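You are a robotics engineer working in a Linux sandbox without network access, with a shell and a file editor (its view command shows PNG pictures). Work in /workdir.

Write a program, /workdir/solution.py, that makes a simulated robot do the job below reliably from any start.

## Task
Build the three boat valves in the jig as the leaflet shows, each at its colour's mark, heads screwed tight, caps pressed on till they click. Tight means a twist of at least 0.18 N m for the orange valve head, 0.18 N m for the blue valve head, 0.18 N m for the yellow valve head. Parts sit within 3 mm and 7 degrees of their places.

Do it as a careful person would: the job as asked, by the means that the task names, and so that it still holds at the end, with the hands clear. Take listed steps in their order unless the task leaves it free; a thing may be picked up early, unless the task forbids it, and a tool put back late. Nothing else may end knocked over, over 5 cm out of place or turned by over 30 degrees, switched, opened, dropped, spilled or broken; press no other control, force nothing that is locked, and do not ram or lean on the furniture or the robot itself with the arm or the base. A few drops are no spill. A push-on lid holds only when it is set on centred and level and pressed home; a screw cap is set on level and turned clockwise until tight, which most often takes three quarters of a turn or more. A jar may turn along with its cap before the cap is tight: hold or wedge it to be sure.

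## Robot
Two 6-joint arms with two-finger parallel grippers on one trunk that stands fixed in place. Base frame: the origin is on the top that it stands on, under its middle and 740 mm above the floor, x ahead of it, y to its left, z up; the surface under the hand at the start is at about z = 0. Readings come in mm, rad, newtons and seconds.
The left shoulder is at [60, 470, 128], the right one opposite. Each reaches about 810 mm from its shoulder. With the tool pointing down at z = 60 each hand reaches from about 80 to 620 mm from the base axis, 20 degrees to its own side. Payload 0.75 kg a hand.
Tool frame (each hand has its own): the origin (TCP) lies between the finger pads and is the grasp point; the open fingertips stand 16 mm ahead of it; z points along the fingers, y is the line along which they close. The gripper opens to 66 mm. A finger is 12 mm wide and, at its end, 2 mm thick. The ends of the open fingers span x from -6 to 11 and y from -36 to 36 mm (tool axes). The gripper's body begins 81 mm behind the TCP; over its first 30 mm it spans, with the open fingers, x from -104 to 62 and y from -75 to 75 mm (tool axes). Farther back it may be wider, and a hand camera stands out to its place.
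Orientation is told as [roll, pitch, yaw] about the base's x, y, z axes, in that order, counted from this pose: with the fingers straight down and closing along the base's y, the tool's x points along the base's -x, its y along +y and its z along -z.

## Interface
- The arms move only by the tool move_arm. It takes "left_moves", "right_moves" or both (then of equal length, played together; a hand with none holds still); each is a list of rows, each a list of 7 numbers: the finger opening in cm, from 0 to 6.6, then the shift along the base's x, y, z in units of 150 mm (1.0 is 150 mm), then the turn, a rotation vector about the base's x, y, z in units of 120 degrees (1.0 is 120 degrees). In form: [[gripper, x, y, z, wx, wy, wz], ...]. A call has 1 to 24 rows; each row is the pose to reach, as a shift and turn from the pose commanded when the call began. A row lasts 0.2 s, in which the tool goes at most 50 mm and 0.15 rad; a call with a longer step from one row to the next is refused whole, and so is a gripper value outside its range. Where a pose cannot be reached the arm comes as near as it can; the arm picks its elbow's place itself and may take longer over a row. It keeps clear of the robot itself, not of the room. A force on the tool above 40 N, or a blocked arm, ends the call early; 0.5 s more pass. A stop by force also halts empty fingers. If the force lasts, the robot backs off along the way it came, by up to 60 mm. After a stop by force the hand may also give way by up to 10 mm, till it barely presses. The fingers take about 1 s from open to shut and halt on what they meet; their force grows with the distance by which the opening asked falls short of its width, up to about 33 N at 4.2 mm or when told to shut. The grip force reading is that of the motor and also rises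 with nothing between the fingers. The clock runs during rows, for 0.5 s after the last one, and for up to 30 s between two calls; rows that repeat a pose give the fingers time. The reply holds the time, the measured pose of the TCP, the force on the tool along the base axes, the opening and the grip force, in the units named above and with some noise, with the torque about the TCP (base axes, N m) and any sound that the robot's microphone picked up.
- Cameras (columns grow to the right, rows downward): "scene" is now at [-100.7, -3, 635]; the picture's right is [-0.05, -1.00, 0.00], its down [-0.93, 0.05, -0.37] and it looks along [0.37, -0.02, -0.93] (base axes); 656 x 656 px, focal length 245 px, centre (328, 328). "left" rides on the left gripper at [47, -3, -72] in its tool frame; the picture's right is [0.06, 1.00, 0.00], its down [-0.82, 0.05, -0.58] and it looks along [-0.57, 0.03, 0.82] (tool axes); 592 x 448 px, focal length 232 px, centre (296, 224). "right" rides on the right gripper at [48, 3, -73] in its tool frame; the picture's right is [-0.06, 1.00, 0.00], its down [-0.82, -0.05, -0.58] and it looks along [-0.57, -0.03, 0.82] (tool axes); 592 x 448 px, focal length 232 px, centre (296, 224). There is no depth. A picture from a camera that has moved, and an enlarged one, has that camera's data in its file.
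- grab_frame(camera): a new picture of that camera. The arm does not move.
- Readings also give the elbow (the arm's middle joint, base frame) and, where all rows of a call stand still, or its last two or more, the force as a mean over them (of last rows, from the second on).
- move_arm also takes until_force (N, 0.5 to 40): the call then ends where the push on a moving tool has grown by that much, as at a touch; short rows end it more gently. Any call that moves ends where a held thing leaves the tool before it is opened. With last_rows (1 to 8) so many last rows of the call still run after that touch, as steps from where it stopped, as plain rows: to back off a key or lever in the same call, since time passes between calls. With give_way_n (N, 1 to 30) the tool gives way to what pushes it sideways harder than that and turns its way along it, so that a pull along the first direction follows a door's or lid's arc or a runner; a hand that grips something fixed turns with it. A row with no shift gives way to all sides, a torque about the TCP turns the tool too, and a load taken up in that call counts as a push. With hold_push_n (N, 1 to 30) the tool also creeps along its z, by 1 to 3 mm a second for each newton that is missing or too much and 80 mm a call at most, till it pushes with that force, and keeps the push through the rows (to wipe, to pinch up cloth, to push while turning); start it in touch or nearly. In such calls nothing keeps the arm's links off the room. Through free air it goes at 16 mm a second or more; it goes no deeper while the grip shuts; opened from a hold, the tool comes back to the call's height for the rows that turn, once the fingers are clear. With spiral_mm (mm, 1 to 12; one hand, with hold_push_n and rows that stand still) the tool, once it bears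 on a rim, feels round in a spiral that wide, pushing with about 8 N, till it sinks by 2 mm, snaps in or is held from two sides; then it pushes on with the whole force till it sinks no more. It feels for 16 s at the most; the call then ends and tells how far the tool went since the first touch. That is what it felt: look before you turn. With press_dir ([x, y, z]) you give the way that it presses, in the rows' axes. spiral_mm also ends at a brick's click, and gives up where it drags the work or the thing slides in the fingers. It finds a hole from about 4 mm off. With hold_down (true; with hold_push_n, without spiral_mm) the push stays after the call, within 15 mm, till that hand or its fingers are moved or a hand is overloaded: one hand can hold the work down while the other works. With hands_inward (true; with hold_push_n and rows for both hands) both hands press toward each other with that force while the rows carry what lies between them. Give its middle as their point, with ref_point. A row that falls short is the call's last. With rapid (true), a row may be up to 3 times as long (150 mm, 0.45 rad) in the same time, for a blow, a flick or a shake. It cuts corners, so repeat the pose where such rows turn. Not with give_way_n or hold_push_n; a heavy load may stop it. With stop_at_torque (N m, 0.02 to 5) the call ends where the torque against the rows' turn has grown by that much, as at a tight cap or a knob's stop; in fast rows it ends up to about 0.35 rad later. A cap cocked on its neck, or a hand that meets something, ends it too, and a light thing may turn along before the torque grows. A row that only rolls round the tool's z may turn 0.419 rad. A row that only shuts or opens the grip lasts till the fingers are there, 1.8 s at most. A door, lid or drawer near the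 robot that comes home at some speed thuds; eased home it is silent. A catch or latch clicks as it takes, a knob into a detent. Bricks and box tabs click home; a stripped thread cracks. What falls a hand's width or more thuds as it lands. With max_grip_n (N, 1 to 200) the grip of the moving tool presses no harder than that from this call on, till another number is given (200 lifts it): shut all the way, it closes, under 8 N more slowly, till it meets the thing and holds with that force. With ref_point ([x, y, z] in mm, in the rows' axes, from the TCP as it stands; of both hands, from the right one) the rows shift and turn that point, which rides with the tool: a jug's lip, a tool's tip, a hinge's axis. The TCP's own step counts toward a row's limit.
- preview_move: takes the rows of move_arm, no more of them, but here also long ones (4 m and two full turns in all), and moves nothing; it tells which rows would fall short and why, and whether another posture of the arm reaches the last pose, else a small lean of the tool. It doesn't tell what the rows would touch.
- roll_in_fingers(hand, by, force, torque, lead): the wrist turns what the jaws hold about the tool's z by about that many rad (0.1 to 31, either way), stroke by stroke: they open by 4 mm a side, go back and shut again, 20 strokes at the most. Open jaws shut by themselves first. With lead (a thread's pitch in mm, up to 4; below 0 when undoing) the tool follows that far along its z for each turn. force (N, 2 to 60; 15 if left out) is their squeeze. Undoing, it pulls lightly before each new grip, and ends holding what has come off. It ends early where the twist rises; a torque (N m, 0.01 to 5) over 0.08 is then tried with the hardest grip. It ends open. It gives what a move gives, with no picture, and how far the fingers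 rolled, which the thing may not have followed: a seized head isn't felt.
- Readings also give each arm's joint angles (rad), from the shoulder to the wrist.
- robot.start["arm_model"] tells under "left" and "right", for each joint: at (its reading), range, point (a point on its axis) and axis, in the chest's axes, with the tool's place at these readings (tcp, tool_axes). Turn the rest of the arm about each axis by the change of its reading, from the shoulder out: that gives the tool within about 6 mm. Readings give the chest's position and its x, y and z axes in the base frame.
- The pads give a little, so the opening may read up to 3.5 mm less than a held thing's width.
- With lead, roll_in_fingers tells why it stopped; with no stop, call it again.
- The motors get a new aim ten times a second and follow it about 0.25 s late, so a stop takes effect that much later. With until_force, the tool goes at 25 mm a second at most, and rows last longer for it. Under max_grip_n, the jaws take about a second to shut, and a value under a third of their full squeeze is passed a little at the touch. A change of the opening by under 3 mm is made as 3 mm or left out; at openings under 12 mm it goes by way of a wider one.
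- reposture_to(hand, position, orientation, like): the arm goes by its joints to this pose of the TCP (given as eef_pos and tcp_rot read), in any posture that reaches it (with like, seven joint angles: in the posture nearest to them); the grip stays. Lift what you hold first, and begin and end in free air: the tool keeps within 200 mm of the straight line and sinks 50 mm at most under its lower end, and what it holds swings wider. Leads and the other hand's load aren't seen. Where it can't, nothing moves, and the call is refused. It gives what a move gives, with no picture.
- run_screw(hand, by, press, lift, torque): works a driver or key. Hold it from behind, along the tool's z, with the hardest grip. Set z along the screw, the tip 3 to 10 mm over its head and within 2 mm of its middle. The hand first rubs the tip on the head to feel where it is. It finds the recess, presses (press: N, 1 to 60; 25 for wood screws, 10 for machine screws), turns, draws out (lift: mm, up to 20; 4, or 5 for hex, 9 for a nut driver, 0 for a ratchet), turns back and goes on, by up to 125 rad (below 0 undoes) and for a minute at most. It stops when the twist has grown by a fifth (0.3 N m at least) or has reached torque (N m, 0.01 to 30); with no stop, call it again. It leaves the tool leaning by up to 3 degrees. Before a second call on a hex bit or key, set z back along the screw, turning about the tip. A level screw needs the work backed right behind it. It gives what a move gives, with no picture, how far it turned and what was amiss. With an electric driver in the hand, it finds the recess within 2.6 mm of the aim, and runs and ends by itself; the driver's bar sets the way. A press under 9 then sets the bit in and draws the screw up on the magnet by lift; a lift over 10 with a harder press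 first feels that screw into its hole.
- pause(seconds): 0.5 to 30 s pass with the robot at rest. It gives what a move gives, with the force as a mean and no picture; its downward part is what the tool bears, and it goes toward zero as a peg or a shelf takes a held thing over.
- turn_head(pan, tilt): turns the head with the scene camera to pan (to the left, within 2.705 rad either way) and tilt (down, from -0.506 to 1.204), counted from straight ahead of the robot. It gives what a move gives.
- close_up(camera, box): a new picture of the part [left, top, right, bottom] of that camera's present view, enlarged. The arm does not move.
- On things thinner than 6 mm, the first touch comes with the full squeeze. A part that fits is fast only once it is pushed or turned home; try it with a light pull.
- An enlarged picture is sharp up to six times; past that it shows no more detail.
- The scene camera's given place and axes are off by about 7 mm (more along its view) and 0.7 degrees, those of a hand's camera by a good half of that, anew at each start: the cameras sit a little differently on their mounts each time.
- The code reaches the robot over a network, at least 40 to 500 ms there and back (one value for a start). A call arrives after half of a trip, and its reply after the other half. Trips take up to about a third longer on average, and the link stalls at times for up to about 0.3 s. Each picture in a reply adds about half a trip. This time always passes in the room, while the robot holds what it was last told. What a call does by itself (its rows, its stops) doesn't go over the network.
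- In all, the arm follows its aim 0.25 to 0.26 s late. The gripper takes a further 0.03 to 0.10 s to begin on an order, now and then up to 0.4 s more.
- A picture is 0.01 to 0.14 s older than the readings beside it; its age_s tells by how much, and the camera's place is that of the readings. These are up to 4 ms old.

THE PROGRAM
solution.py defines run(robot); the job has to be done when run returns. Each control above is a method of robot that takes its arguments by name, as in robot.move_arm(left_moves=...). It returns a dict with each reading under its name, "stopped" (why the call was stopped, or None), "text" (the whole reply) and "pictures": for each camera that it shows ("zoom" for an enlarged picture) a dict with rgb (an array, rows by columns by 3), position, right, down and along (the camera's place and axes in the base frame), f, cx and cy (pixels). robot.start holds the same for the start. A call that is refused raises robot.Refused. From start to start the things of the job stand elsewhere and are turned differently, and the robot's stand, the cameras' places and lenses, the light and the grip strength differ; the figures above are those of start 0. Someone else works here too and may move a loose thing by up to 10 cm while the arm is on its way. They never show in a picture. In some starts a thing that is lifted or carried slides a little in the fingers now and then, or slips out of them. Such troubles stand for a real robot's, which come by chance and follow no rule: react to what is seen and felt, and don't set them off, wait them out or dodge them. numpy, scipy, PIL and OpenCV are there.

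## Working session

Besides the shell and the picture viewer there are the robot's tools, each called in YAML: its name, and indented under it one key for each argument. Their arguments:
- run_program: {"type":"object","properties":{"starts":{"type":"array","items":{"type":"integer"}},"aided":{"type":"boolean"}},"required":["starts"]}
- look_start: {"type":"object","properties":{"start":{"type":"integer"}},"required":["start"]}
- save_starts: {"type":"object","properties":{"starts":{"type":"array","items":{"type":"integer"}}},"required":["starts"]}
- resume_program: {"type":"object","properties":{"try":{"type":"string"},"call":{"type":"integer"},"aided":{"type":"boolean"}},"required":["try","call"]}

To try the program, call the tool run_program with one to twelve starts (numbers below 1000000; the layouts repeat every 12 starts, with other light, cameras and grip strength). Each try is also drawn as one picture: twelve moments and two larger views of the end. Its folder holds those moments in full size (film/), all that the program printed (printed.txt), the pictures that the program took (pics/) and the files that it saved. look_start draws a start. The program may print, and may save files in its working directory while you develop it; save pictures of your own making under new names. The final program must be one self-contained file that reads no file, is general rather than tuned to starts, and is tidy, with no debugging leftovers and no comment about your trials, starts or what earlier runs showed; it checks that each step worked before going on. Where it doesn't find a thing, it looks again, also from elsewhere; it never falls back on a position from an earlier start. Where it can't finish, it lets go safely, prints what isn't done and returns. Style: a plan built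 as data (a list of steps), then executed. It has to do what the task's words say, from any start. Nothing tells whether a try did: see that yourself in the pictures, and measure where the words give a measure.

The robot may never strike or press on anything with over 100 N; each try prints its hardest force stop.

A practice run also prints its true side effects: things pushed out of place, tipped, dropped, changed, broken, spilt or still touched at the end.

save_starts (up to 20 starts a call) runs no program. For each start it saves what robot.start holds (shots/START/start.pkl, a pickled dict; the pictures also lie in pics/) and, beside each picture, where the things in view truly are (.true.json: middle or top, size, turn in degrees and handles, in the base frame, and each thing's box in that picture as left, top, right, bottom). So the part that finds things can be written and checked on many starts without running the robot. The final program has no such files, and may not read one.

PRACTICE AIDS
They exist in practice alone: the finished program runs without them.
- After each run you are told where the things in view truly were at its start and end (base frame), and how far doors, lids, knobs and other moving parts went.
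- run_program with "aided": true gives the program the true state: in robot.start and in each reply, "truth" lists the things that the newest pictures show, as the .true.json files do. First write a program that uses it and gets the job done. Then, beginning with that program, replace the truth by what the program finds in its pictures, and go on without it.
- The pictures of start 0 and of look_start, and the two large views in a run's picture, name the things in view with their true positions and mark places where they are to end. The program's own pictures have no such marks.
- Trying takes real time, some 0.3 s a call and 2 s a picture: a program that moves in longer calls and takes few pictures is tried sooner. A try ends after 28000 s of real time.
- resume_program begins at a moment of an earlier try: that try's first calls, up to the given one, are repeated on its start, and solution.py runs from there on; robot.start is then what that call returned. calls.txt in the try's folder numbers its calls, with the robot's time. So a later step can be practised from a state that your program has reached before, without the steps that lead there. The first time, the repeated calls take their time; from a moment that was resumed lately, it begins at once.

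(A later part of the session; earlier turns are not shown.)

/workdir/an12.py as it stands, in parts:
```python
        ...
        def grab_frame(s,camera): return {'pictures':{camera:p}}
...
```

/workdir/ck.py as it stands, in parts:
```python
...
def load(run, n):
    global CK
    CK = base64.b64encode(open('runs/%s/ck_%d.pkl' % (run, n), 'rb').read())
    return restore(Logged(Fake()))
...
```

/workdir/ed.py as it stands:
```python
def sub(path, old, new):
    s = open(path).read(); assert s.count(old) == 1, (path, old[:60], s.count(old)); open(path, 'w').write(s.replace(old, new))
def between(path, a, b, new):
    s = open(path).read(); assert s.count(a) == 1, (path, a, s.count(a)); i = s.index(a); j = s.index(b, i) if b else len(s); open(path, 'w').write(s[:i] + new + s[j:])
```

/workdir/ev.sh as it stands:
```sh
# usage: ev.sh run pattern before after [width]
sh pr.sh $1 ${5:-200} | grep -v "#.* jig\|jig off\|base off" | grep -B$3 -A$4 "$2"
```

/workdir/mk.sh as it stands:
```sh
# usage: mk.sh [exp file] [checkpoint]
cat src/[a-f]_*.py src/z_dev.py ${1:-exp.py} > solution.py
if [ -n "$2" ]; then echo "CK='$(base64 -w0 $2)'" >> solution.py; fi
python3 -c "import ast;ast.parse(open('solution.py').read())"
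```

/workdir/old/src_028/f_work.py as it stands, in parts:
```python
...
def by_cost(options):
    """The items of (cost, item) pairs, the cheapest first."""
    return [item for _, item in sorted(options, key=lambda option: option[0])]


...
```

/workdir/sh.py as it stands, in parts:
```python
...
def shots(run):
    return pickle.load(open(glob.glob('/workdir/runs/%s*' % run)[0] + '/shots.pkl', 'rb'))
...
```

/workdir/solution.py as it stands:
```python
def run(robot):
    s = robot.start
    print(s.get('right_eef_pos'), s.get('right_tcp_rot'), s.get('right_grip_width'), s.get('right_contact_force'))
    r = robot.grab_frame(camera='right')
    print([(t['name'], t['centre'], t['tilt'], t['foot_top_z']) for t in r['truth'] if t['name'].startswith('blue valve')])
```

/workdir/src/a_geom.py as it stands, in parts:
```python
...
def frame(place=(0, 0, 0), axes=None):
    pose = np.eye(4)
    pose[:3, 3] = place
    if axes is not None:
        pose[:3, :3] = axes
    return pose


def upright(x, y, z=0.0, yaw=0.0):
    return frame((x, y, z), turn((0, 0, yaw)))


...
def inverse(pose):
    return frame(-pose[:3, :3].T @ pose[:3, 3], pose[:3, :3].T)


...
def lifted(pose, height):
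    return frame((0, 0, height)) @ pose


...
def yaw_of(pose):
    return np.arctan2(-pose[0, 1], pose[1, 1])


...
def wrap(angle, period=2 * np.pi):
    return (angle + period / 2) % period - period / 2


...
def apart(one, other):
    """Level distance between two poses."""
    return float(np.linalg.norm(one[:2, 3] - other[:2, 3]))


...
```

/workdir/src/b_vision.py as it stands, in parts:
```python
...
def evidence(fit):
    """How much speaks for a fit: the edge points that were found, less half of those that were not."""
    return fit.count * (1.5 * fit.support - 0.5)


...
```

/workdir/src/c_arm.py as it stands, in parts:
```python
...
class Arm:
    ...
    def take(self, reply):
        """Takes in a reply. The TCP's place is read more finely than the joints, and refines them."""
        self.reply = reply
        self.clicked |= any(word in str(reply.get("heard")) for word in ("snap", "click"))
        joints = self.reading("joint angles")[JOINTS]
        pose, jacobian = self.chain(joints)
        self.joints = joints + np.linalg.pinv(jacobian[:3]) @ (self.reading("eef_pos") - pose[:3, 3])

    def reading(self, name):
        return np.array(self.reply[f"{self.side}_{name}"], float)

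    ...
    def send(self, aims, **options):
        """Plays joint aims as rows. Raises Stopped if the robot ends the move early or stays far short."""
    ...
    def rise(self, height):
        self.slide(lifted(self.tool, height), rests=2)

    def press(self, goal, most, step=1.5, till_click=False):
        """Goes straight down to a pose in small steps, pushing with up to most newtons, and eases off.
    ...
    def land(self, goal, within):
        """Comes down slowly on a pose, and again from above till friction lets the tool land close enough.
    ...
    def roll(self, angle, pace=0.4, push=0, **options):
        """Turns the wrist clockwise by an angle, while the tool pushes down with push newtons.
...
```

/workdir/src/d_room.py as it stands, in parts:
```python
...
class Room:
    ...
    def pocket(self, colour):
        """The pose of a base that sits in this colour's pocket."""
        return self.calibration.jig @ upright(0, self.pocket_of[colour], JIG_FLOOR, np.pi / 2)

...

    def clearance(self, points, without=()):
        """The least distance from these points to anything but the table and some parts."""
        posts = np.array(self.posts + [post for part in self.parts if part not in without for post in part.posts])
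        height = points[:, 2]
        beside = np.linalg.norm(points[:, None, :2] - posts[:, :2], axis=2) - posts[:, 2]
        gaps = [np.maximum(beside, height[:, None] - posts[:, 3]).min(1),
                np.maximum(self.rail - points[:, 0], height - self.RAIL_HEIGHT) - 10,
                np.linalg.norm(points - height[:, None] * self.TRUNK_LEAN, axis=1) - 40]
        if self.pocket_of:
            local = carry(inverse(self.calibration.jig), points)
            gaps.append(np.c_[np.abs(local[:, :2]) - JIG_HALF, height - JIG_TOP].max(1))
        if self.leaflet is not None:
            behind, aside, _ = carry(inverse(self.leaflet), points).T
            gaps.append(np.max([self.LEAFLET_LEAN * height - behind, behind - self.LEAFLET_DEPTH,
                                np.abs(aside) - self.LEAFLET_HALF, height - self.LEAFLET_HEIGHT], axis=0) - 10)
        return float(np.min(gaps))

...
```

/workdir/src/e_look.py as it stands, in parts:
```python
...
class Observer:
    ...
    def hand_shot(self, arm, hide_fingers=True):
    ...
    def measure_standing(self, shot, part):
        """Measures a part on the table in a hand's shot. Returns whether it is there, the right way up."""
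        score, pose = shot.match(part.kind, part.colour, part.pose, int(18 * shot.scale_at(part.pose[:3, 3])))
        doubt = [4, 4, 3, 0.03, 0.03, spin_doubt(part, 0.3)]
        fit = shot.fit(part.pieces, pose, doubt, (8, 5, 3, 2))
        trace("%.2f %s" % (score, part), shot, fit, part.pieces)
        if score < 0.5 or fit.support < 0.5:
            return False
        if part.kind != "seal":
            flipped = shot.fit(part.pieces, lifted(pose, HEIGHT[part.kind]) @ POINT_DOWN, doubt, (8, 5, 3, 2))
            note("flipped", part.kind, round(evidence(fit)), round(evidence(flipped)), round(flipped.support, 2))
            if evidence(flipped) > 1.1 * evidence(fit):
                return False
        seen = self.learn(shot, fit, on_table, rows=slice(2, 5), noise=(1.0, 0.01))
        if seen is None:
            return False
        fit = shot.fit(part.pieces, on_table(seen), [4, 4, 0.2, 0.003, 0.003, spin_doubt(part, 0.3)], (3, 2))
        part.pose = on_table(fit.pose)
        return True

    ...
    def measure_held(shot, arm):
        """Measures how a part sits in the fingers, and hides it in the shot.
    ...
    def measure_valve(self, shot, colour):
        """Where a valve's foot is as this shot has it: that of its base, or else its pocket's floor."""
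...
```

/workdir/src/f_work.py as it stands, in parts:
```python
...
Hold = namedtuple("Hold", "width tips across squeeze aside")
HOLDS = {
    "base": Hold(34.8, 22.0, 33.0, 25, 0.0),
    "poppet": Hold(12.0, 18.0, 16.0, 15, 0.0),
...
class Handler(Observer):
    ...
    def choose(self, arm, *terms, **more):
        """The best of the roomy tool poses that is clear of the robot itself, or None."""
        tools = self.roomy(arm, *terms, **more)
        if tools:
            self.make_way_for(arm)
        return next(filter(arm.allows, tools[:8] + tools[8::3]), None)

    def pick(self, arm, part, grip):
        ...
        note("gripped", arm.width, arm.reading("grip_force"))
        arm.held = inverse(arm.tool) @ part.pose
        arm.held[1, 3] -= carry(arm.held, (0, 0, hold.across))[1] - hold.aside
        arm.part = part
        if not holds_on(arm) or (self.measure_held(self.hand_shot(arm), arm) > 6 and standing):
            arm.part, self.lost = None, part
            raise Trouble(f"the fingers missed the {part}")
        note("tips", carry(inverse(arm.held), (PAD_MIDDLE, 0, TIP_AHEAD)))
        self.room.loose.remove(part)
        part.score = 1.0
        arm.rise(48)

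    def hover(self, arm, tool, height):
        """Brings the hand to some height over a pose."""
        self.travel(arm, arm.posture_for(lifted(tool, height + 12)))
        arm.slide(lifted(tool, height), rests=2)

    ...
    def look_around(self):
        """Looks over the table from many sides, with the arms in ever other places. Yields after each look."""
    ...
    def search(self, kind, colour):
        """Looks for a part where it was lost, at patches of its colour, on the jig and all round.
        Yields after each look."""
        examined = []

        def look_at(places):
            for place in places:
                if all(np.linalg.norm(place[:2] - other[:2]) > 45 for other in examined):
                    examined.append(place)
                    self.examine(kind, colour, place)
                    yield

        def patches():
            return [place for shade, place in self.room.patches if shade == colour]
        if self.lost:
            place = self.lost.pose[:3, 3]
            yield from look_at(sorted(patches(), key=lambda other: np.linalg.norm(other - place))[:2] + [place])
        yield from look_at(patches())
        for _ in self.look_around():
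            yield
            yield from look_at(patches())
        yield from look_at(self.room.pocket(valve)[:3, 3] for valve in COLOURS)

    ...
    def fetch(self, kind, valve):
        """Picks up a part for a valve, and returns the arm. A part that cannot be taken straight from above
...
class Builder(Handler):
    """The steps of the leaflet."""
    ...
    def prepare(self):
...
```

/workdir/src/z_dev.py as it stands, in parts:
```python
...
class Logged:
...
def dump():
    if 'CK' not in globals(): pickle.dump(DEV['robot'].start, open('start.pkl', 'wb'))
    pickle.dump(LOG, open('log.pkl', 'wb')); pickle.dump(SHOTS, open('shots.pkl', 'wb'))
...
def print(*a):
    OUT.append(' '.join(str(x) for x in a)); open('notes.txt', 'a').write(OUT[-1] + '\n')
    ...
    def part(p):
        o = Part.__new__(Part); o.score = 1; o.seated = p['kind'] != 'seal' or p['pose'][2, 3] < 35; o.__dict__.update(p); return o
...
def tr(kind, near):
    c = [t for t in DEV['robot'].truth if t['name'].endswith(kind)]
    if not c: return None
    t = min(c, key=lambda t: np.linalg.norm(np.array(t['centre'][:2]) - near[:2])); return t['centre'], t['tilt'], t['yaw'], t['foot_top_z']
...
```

```bash
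cd /workdir && python3 - <<'EOF'
from ed import *
L='src/e_look.py'; R='src/d_room.py'; F='src/f_work.py'
sub(L,'if evidence(flipped) > 1.1 * evidence(fit):','if evidence(flipped) > 0.88 * evidence(fit):')
sub(R,'''    def clearance(self''','''    def take(self, part):
        self.loose.remove(part)
        self.patches = [(colour, place) for colour, place in self.patches if apart(frame(place), part.pose) > 40]

    def clearance(self''')
sub(F,'        self.room.loose.remove(part)\n','        self.room.take(part)\n')
between(F,'''        def patches():
''','        yield from look_at(patches())\n        for _','''        def patches():
            return [place for shade, place in self.room.patches if shade == colour]
        if self.lost:
            nearby = [(apart(frame(place), self.lost.pose), place) for place in patches()]
            yield from look_at(by_cost(nearby + [(100, self.lost.pose[:3, 3])]))
''')
sub(F,'''        yield from look_at(patches())
        for _ in self.look_around():''','''        yield from look_at(patches())
        for _ in self.look_around():''')
EOF
sh ev.sh 030_start24 "fingers missed" 22 0 170 | grep -v "survey\|patches\|preview\|TEXT"
```

```text
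[196] held change [-0.62 0.23 0.71 -0.22 0.1 -0.01] 34.0
[196] tips [-0.57 1.31 21.71]
[199] spot [150. 0.] 0.0
[199] travel left 19 1
[208] press 10.5/0/0/0.2 8.7/0/-1/0.1 7.1/0/0/0.2 5.2/0/3/0.2 5.1/2/4/0.2 5.0/4/8/0.2
[212] travel left 32 1
[215] fetch yellow base right True slant 0
[215] travel right 47 1
[218] #36 0.00 yellow base sup 0.00 n 214 [140.95 -11.72 0. ] yaw 0.1 tilt 0.0 TRUE [170, 76, 17] yaw 179.0 tilt 0 err [-29.05 -87.72 0. ]
The yellow valves base, attempt 1: the yellow base is not where it was
[221] travel right 70 1
[226] fetch yellow base right True slant 0
[226] travel right 48 1
[229] #37 0.95 yellow base sup 0.83 n 185 [172.42 70.84 0.57] yaw -1.3 tilt 0.5 TRUE [170, 76, 17] yaw 179.0 tilt 0 err [2.29 -5.23 0.57]
[231] #38 0.98 yellow base sup 0.81 n 230 [172.64 70.85 0.47] yaw -1.4 tilt 0.3 TRUE [170, 76, 17] yaw 179.0 tilt 0 err [2.55 -5.15 0.47]
[234] press 2.5/0/-1/0.5 0.3/0/-1/1.5
[236] gripped 42.7 22.2
The yellow valves base, attempt 2: the fingers missed the yellow base
```

```bash
cd /workdir && python3 - <<'EOF'
from ed import *
sub('src/f_work.py','"base": Hold(34.8, 22.0, 33.0, 25, 0.0),','"base": Hold(34.8, 23.5, 33.0, 25, 0.0),')
EOF
cat > exp.py <<'EOF'
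def run(robot):
    import builtins
    robot = Logged(robot); R = []
    try:
        B = DEV['B'] = Builder(robot); B.prepare()
        a = B.arms[0]; a.roll(-2.5); a.roll(5.0); R.append(('roll', a.joints[5])); a.roll(-2.5)
        colour = 'blue'; arm = B.fetch('base', colour); part = arm.part
        entry = lifted(B.room.pocket(colour), 7)
        over = B.choose(arm, [(0, entry @ upright(0, 0, 0, yaw) @ inverse(arm.held)) for yaw in (0, np.pi)], 52, [], hover=28)
        for k, off in enumerate([(1.8, 0, 0), (0, 1.8, 0), (0, 0, 3.5), (-1.5, -1.5, 2), (0, -2.2, -3), (2.5, 0, 0)] * 2):
            B.hover(arm, over, 16); shot = B.hand_shot(arm); B.measure_held(shot, arm); foot = B.measure_valve(shot, colour)
            spin = yaw_of(inverse(foot) @ part.pose); foot = foot @ upright(0, 0, 0, spin - wrap(spin, np.pi)) @ upright(off[0], off[1], 0, off[2] * DEG)
            tool = lambda h: foot @ frame((0, 0, h)) @ inverse(arm.held)
            arm.land(tool(9), 0.9); left = arm.press(tool(-1), 7, 2.0); res = [off, round(left, 1)]
            if left > 3.5:
                t = arm.reply['time']
                try:
                    if k < 6:
                        arm.send([arm.aim] * 3, hold_push_n=8, spiral_mm=3); res.append(arm.reply['text'].split('head pan, tilt:')[-1].split('\n')[1:])
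                    else:
                        for ang in (0.08, -0.16, 0.08): arm.roll(ang, 0.03, 8); res.append(round(arm.tool[2, 3] - tool(-1)[2, 3], 1))
                except Stopped as s: res.append(str(s))
                res += [gap(tool(-1), arm.tool)[:3].round(1), arm.reading('contact_force'), round(arm.reply['time'] - t)]
            robot.grab_frame(camera=arm.side); res.append(tr('base', foot[:3, 3])[:3]); R.append(res); arm.rise(25)
    except Exception: R.append(traceback.format_exc())
    dump()
    for r in R: builtins.print(r)
EOF
sh mk.sh exp.py
```

```text
(no output)
```

run_program:
  starts: [29]
  aided: true

```text
start 29: the program ran to its end; ended at 701 s after 403 calls; force stops 0; side effects: boat base blue is still touched; picture: runs/032_start29/film.png
truly, at the start (base frame, mm): orange valve base middle [351.0, 259.0, 17.0], turned -23.0 degrees; white poppet middle [454.0, 484.0, 13.0], turned -180.0 degrees; black seal middle [233.0, 236.0, 4.0], turned 144.0 degrees; blue valve base middle [370.0, -78.0, 17.0], turned 69.0 degrees; white poppet middle [187.0, 90.0, 13.0], turned 92.0 degrees; black seal middle [406.0, 120.0, 4.0], turned 22.0 degrees; yellow valve base middle [122.0, 6.0, 17.0], turned 98.0 degrees; white poppet middle [210.0, 168.0, 13.0], turned 119.0 degrees; black seal middle [494.0, 340.0, 4.0], turned 39.0 degrees; orange valve head middle [412.0, -170.0, 14.0], turned 41.0 degrees; orange dust cap middle [369.0, -313.0, 8.0], turned -34.0 degrees; blue valve head middle [34.0, -94.0, 14.0], turned -65.0 degrees; blue dust cap middle [487.0, -258.0, 8.0], turned -134.0 degrees; yellow valve head middle [284.0, -197.0, 14.0], turned -83.0 degrees; yellow dust cap middle [220.0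, -275.0, 8.0], turned -89.0 degrees; leaflet middle [602.0, 1.0, 133.0], turned -91.0 degrees
truly, at the end (base frame, mm): orange valve base middle [351.0, 259.0, 17.0], turned -23.0 degrees; white poppet middle [454.0, 484.0, 13.0], turned -180.0 degrees; black seal middle [233.0, 236.0, 4.0], turned 144.0 degrees; blue valve base middle [271.0, 2.0, 57.0], turned 91.0 degrees; white poppet middle [187.0, 90.0, 13.0], turned 92.0 degrees; black seal middle [406.0, 120.0, 4.0], turned 22.0 degrees; yellow valve base middle [122.0, 6.0, 17.0], turned 98.0 degrees; white poppet middle [210.0, 168.0, 13.0], turned 119.0 degrees; black seal middle [494.0, 340.0, 4.0], turned 39.0 degrees; orange valve head middle [412.0, -170.0, 14.0], turned 41.0 degrees; orange dust cap middle [369.0, -313.0, 8.0], turned -34.0 degrees; blue valve head middle [34.0, -94.0, 14.0], turned -65.0 degrees; blue dust cap middle [487.0, -258.0, 8.0], turned -134.0 degrees; yellow valve head middle [284.0, -197.0, 14.0], turned -83.0 degrees; yellow dust cap middle [220.0, -275.0, 8.0], turned -89.0 degrees; leaflet middle [602.0, 1.0, 133.0], turned -91.0 degrees
('roll', np.float64(-2.5219999941144704))
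[(1.8, 0, 0), np.float64(0.4), ([270.0, 0.0, 30.0], 0, 90.0)]
[(0, 1.8, 0), np.float64(5.7), [], array([ 1.6,  1.5, -1.1]), array([-2.4, -5.4, 11.7]), 18, ([270.0, 0.0, 30.0], 0, 91.0)]
[(0, 0, 3.5), np.float64(2.9), ([269.0, -1.0, 34.0], 7, 98.0)]
[(-1.5, -1.5, 2), np.float64(5.5), [], array([-1. ,  1.5,  4.5]), array([ 3.1, 12.7,  6.6]), 18, ([270.0, 0.0, 34.0], 6, 96.0)]
[(0, -2.2, -3), np.float64(6.7), 'the right hand was stopped: stopped in row 3 (right hand): it sank and bears again, or is held from two sides; the commanded pose is now the measured one', array([-2.7, -0.5,  3. ]), array([1.1, 2. , 3. ]), 9, ([271.0, 0.0, 30.0], 0, 89.0)]
[(2.5, 0, 0), np.float64(0.6), ([270.0, 0.0, 30.0], 0, 90.0)]
[(1.8, 0, 0), np.float64(0.5), ([270.0, 1.0, 30.0], 0, 90.0)]
[(0, 1.8, 0), np.float64(0.8), ([269.0, -1.0, 30.0], 1, 90.0)]
[(0, 0, 3.5), np.float64(5.1), np.float64(5.2), np.float64(4.6), np.float64(4.6), array([0.3, 0.9, 4.6]), array([-0.9, -2.2,  5.8]), 6, ([270.0, 0.0, 30.0], 0, 90.0)]
[(-1.5, -1.5, 2), np.float64(4.3), np.float64(3.6), np.float64(3.6), np.float64(3.2), array([-1.7,  4.7,  3.2]), array([2. , 4.3, 9. ]), 6, ([269.0, 1.0, 33.0], 7, 94.0)]
[(0, -2.2, -3), np.float64(0.8), ([271.0, 0.0, 30.0], 0, 89.0)]
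[(2.5, 0, 0), np.float64(-0.2), ([270.0, 0.0, 30.0], 0, 90.0)]
```

```bash
cd /workdir && python3 - <<'EOF'
import glob,re,numpy as np
np.set_printoptions(precision=2,suppress=True,linewidth=200)
V=[];S=[];lefts=[];ALL=[]
for f in sorted(glob.glob('runs/02[5-8]*/notes.txt')+glob.glob('runs/030*/notes.txt')):
    L=open(f).read().split('\n')
    for i,l in enumerate(L):
        m=re.search(r'\] set \w+ base (\S+)',l)
        if 'base off' in l: ALL.append(np.array(re.search(r'off \[(.*?)\]',l).group(1).split(),float))
        if m:
            lefts.append(float(m.group(1)))
            for k in range(i+1,min(i+7,len(L))):
                if 'base off' in L[k]:
                    V.append(np.array(re.search(r'off \[(.*?)\]',L[k]).group(1).split(),float)); S.append(float(re.search(r'sup (\S+)',L[k-1]).group(1))); break
V=np.array(V);ALL=np.array(ALL)
print(len(V),'lateral',np.quantile(np.hypot(V[:,0],V[:,1]),(.5,.9,.97,1)),'yaw',np.quantile(abs(V[:,5]),(.5,.9,.97,1)),'sup',np.quantile(S,(0,.03,.1,.5)))
print(len(ALL),'lateral',np.quantile(np.hypot(ALL[:,0],ALL[:,1]),(.5,.9,.99,1)),'yaw',np.quantile(abs(ALL[:,5]),(.5,.9,.99,1)))
print(np.sort(np.round(lefts,1)))
EOF
cat > t_jam.py <<'EOF'
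from sh import *
import json, sh
from PIL import Image
L=pickle.load(open('runs/032_start29/log.pkl','rb')); S=shots('032_start29'); ns={s['n'] for s in S}
for e in L:
    if e['call']=='grab_frame' and e['n'] not in ns and e['n']>60:
        d=dict([s for s in S if s['n']<e['n']][-1]); f=glob.glob('runs/032_start29/pics/*_right.json')
        ref=json.load(open([x for x in f if int(x.split('/')[-1].split('_')[0])<=e['n']][0])) if 0 else None
        print(e['n'],[(t['centre'],t['tilt'],t['yaw']) for t in e['reply']['truth'] if t['name']=='blue valve base'],end=';')
EOF
python3 t_jam.py
```

```text
52 lateral [0.59 0.97 1.38 1.5 ] yaw [0.28 0.92 1.72 2.35] sup [0.64 0.66 0.7  0.77]
639 lateral [0.67 1.06 1.71 1.88] yaw [0.33 1.16 2.3  2.46]
[-0.6 -0.4 -0.3  0.   0.1  0.2  0.2  0.2  0.2  0.3  0.3  0.3  0.3  0.3  0.3  0.3  0.3  0.4  0.4  0.4  0.4  0.4  0.4  0.4  0.4  0.4  0.5  0.5  0.5  0.5  0.5  0.5  0.5  0.5  0.5  0.6  0.6  0.6  0.6
  0.7  0.7  0.7  0.8  0.9  0.9  1.   1.   1.1  1.1  1.4  1.6  2.9  3.9  5.3  5.4]
113 [([270.0, 0.0, 30.0], 0, 90.0)];131 [([270.0, 0.0, 30.0], 0, 91.0)];159 [([269.0, -1.0, 34.0], 7, 98.0)];176 [([270.0, 0.0, 34.0], 6, 96.0)];193 [([271.0, 0.0, 30.0], 0, 89.0)];221 [([270.0, 0.0, 30.0], 0, 90.0)];239 [([270.0, 1.0, 30.0], 0, 90.0)];298 [([269.0, -1.0, 30.0], 1, 90.0)];318 [([270.0, 0.0, 30.0], 0, 90.0)];357 [([269.0, 1.0, 33.0], 7, 94.0)];386 [([271.0, 0.0, 30.0], 0, 89.0)];402 [([270.0, 0.0, 30.0], 0, 90.0)];
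```

```bash
cd /workdir && ls && wc -l src/*.py && cat mk.sh && cat final.py && cat exp_full.py && cat exp_drop.py
```

```text
an1.py
an10.py
an11.py
an12.py
an13.py
an2.py
an3.py
an4.py
an5.py
an6.py
an7.py
an8.py
an9.py
ck.py
crop.py
devlib.py
ed.py
ev.sh
exp.py
exp_drop.py
exp_full.py
final.py
hist.py
jigposes.pkl
kin.py
lagz.py
lying.py
mk.sh
mont.py
off.py
old
pics
pr.sh
probe.py
replay.py
runs
sag.py
sag2.py
sh.py
shots
solution.py
src
start0
t1.py
t2.py
t3.py
t_col.py
t_creep.py
t_flip.py
t_jam.py
t_ly1.py
t_lying.py
t_rect.py
t_seal.py
t_slide.py
t_tips.py
t_top.py
t_vis.py
   186 src/a_geom.py
   410 src/b_vision.py
   260 src/c_arm.py
   181 src/d_room.py
   241 src/e_look.py
   632 src/f_work.py
   101 src/z_dev.py
  2011 total
# usage: mk.sh [exp file] [checkpoint]
cat src/[a-f]_*.py src/z_dev.py ${1:-exp.py} > solution.py
if [ -n "$2" ]; then echo "CK='$(base64 -w0 $2)'" >> solution.py; fi
python3 -c "import ast;ast.parse(open('solution.py').read())"
"""Builds the tidy solution.py out of src/ (drops the development lines)."""
import glob, re, ast
text = ''.join(open(p).read() for p in sorted(glob.glob('src/[a-f]_*.py')))
lines = [l for l in text.split('\n') if not re.match(r'\s*(note|trace|checkpoint)\(', l) and not l.endswith('# dev')]
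text = '\n'.join(lines); ast.parse(text)
assert not re.search(r'(?<![\w.])(note|checkpoint|stack|force)\(', text), re.search(r'(?<![\w.])(note|checkpoint|stack|force)\(.*', text)
open('solution.py', 'w').write(text)
print(len(lines), 'lines; longest', max(map(len, lines)))
def run(robot):
    import builtins
    robot = Logged(robot); t0 = time.time(); undone = PLAN
    try:
        if 'CK' in globals(): B = restore(robot)
        else: B = DEV['B'] = Builder(robot); B.prepare(); show_state(B)
        undone = [s for s in PLAN if not any(p.kind == s.kind and (p.seated or p is not B.room.built[s.colour][-1]) for p in B.room.built[s.colour])]
        for _ in range(2): undone = B.work_through(undone)
        B.retire()
    except Exception: print(traceback.format_exc())
    dump()
    builtins.print('\n'.join([l[:150] for l in OUT if l.startswith(('The ', 'Clearing', 'DROP', 'Trace'))][-14:]), 'undone', [s[:2] for s in undone], 'calls %d real %.0f' % (DEV['n'], time.time() - t0))
_rows = Arm.rows
_travel = Handler.travel
def travel_dropping(self, arm, posture, **o):
    DEV['carrying'] = arm.part is not None and DEV.get('drop')
    try: return _travel(self, arm, posture, **o)
    finally: DEV['carrying'] = False
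Handler.travel = travel_dropping
_send = Arm.send
def send_dropping(self, aims, **o):
    if not DEV.get('carrying') or len(aims) < 4: return _send(self, aims, **o)
    rng, B = DEV['rng'], DEV['B']; DEV['carrying'] = DEV['drop'] = False
    off = np.array([B.room.off_jig((self.forward(a + self.offsets) @ self.held)[:3, 3]) for a in aims])
    near = np.flatnonzero(off < 30)
    k = int(rng.choice(near)) if len(near) and rng.random() < 0.75 else int(rng.integers(len(aims)))
    k = max(k - 1, 0); first = max(k - 10, 0)
    if first: _send(self, aims[:first])
    batch = aims[first:k + 1] + [aims[min(k + 1, len(aims) - 1)]] * 3
    rows = self.rows(batch)
    for r in rows[self.side + '_moves'][k - first:]: r[0] = min(HOLDS[self.part.kind].width + 14, OPEN) / 10
    self.take(self.robot.move_arm(**rows)); self.aim, self.preload = self.joints, np.zeros(6)
    self.opening = min(HOLDS[self.part.kind].width + 14, OPEN); _send(self, [self.aim] * 3)
    at = (self.tool @ self.held)[:3, 3]; self.robot.grab_frame(camera='scene')
    c = [t for t in DEV['robot'].truth or [] if t['name'].endswith(self.part.kind) and t['name'].startswith(self.part.colour)]
    c.sort(key=lambda t: np.hypot(*(np.array(t['centre'][:2]) - at[:2])))
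    print('DROP', DEV['n'], self.part, at.round(), 'off %.0f' % B.room.off_jig(at), [(t['centre'], t['tilt']) for t in c[:1]])
    raise Stopped('dropped on purpose')
Arm.send = send_dropping
def run(robot):
    import builtins
    robot = Logged(robot); t0 = time.time(); failed = set()
    try:
        if 'CK' in globals(): B = restore(robot)
        else: B = DEV['B'] = Builder(robot); B.prepare(); show_state(B)
        rng = DEV['rng'] = np.random.default_rng(int(abs(B.calibration.state).sum() * 1000))
        for step in PLAN:
            built = B.room.built[step.colour]
            if step.colour in failed or any(p.kind == step.kind and (p.seated or p is not built[-1]) for p in built): continue
            note('=====', step.kind, step.colour); DEV['drop'] = rng.random() < {'base': 0.3, 'poppet': 0.5, 'seal': 0.5, 'head': 0.5, 'cap': 0.7}[step.kind]
            if not B.carry_out(step):
                failed.add(step.colour); print('FAILED', step.kind, step.colour)
                try: B.clear_hands()
                except Trouble as t: print('clear', t)
        B.clear_hands()
    except Exception: print(traceback.format_exc())
    dump()
    builtins.print('\n'.join([l[:150] for l in OUT if l.startswith(('DROP', 'FAILED', 'Trace'))][-14:]), 'calls %d real %.0f' % (DEV['n'], time.time() - t0))
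```

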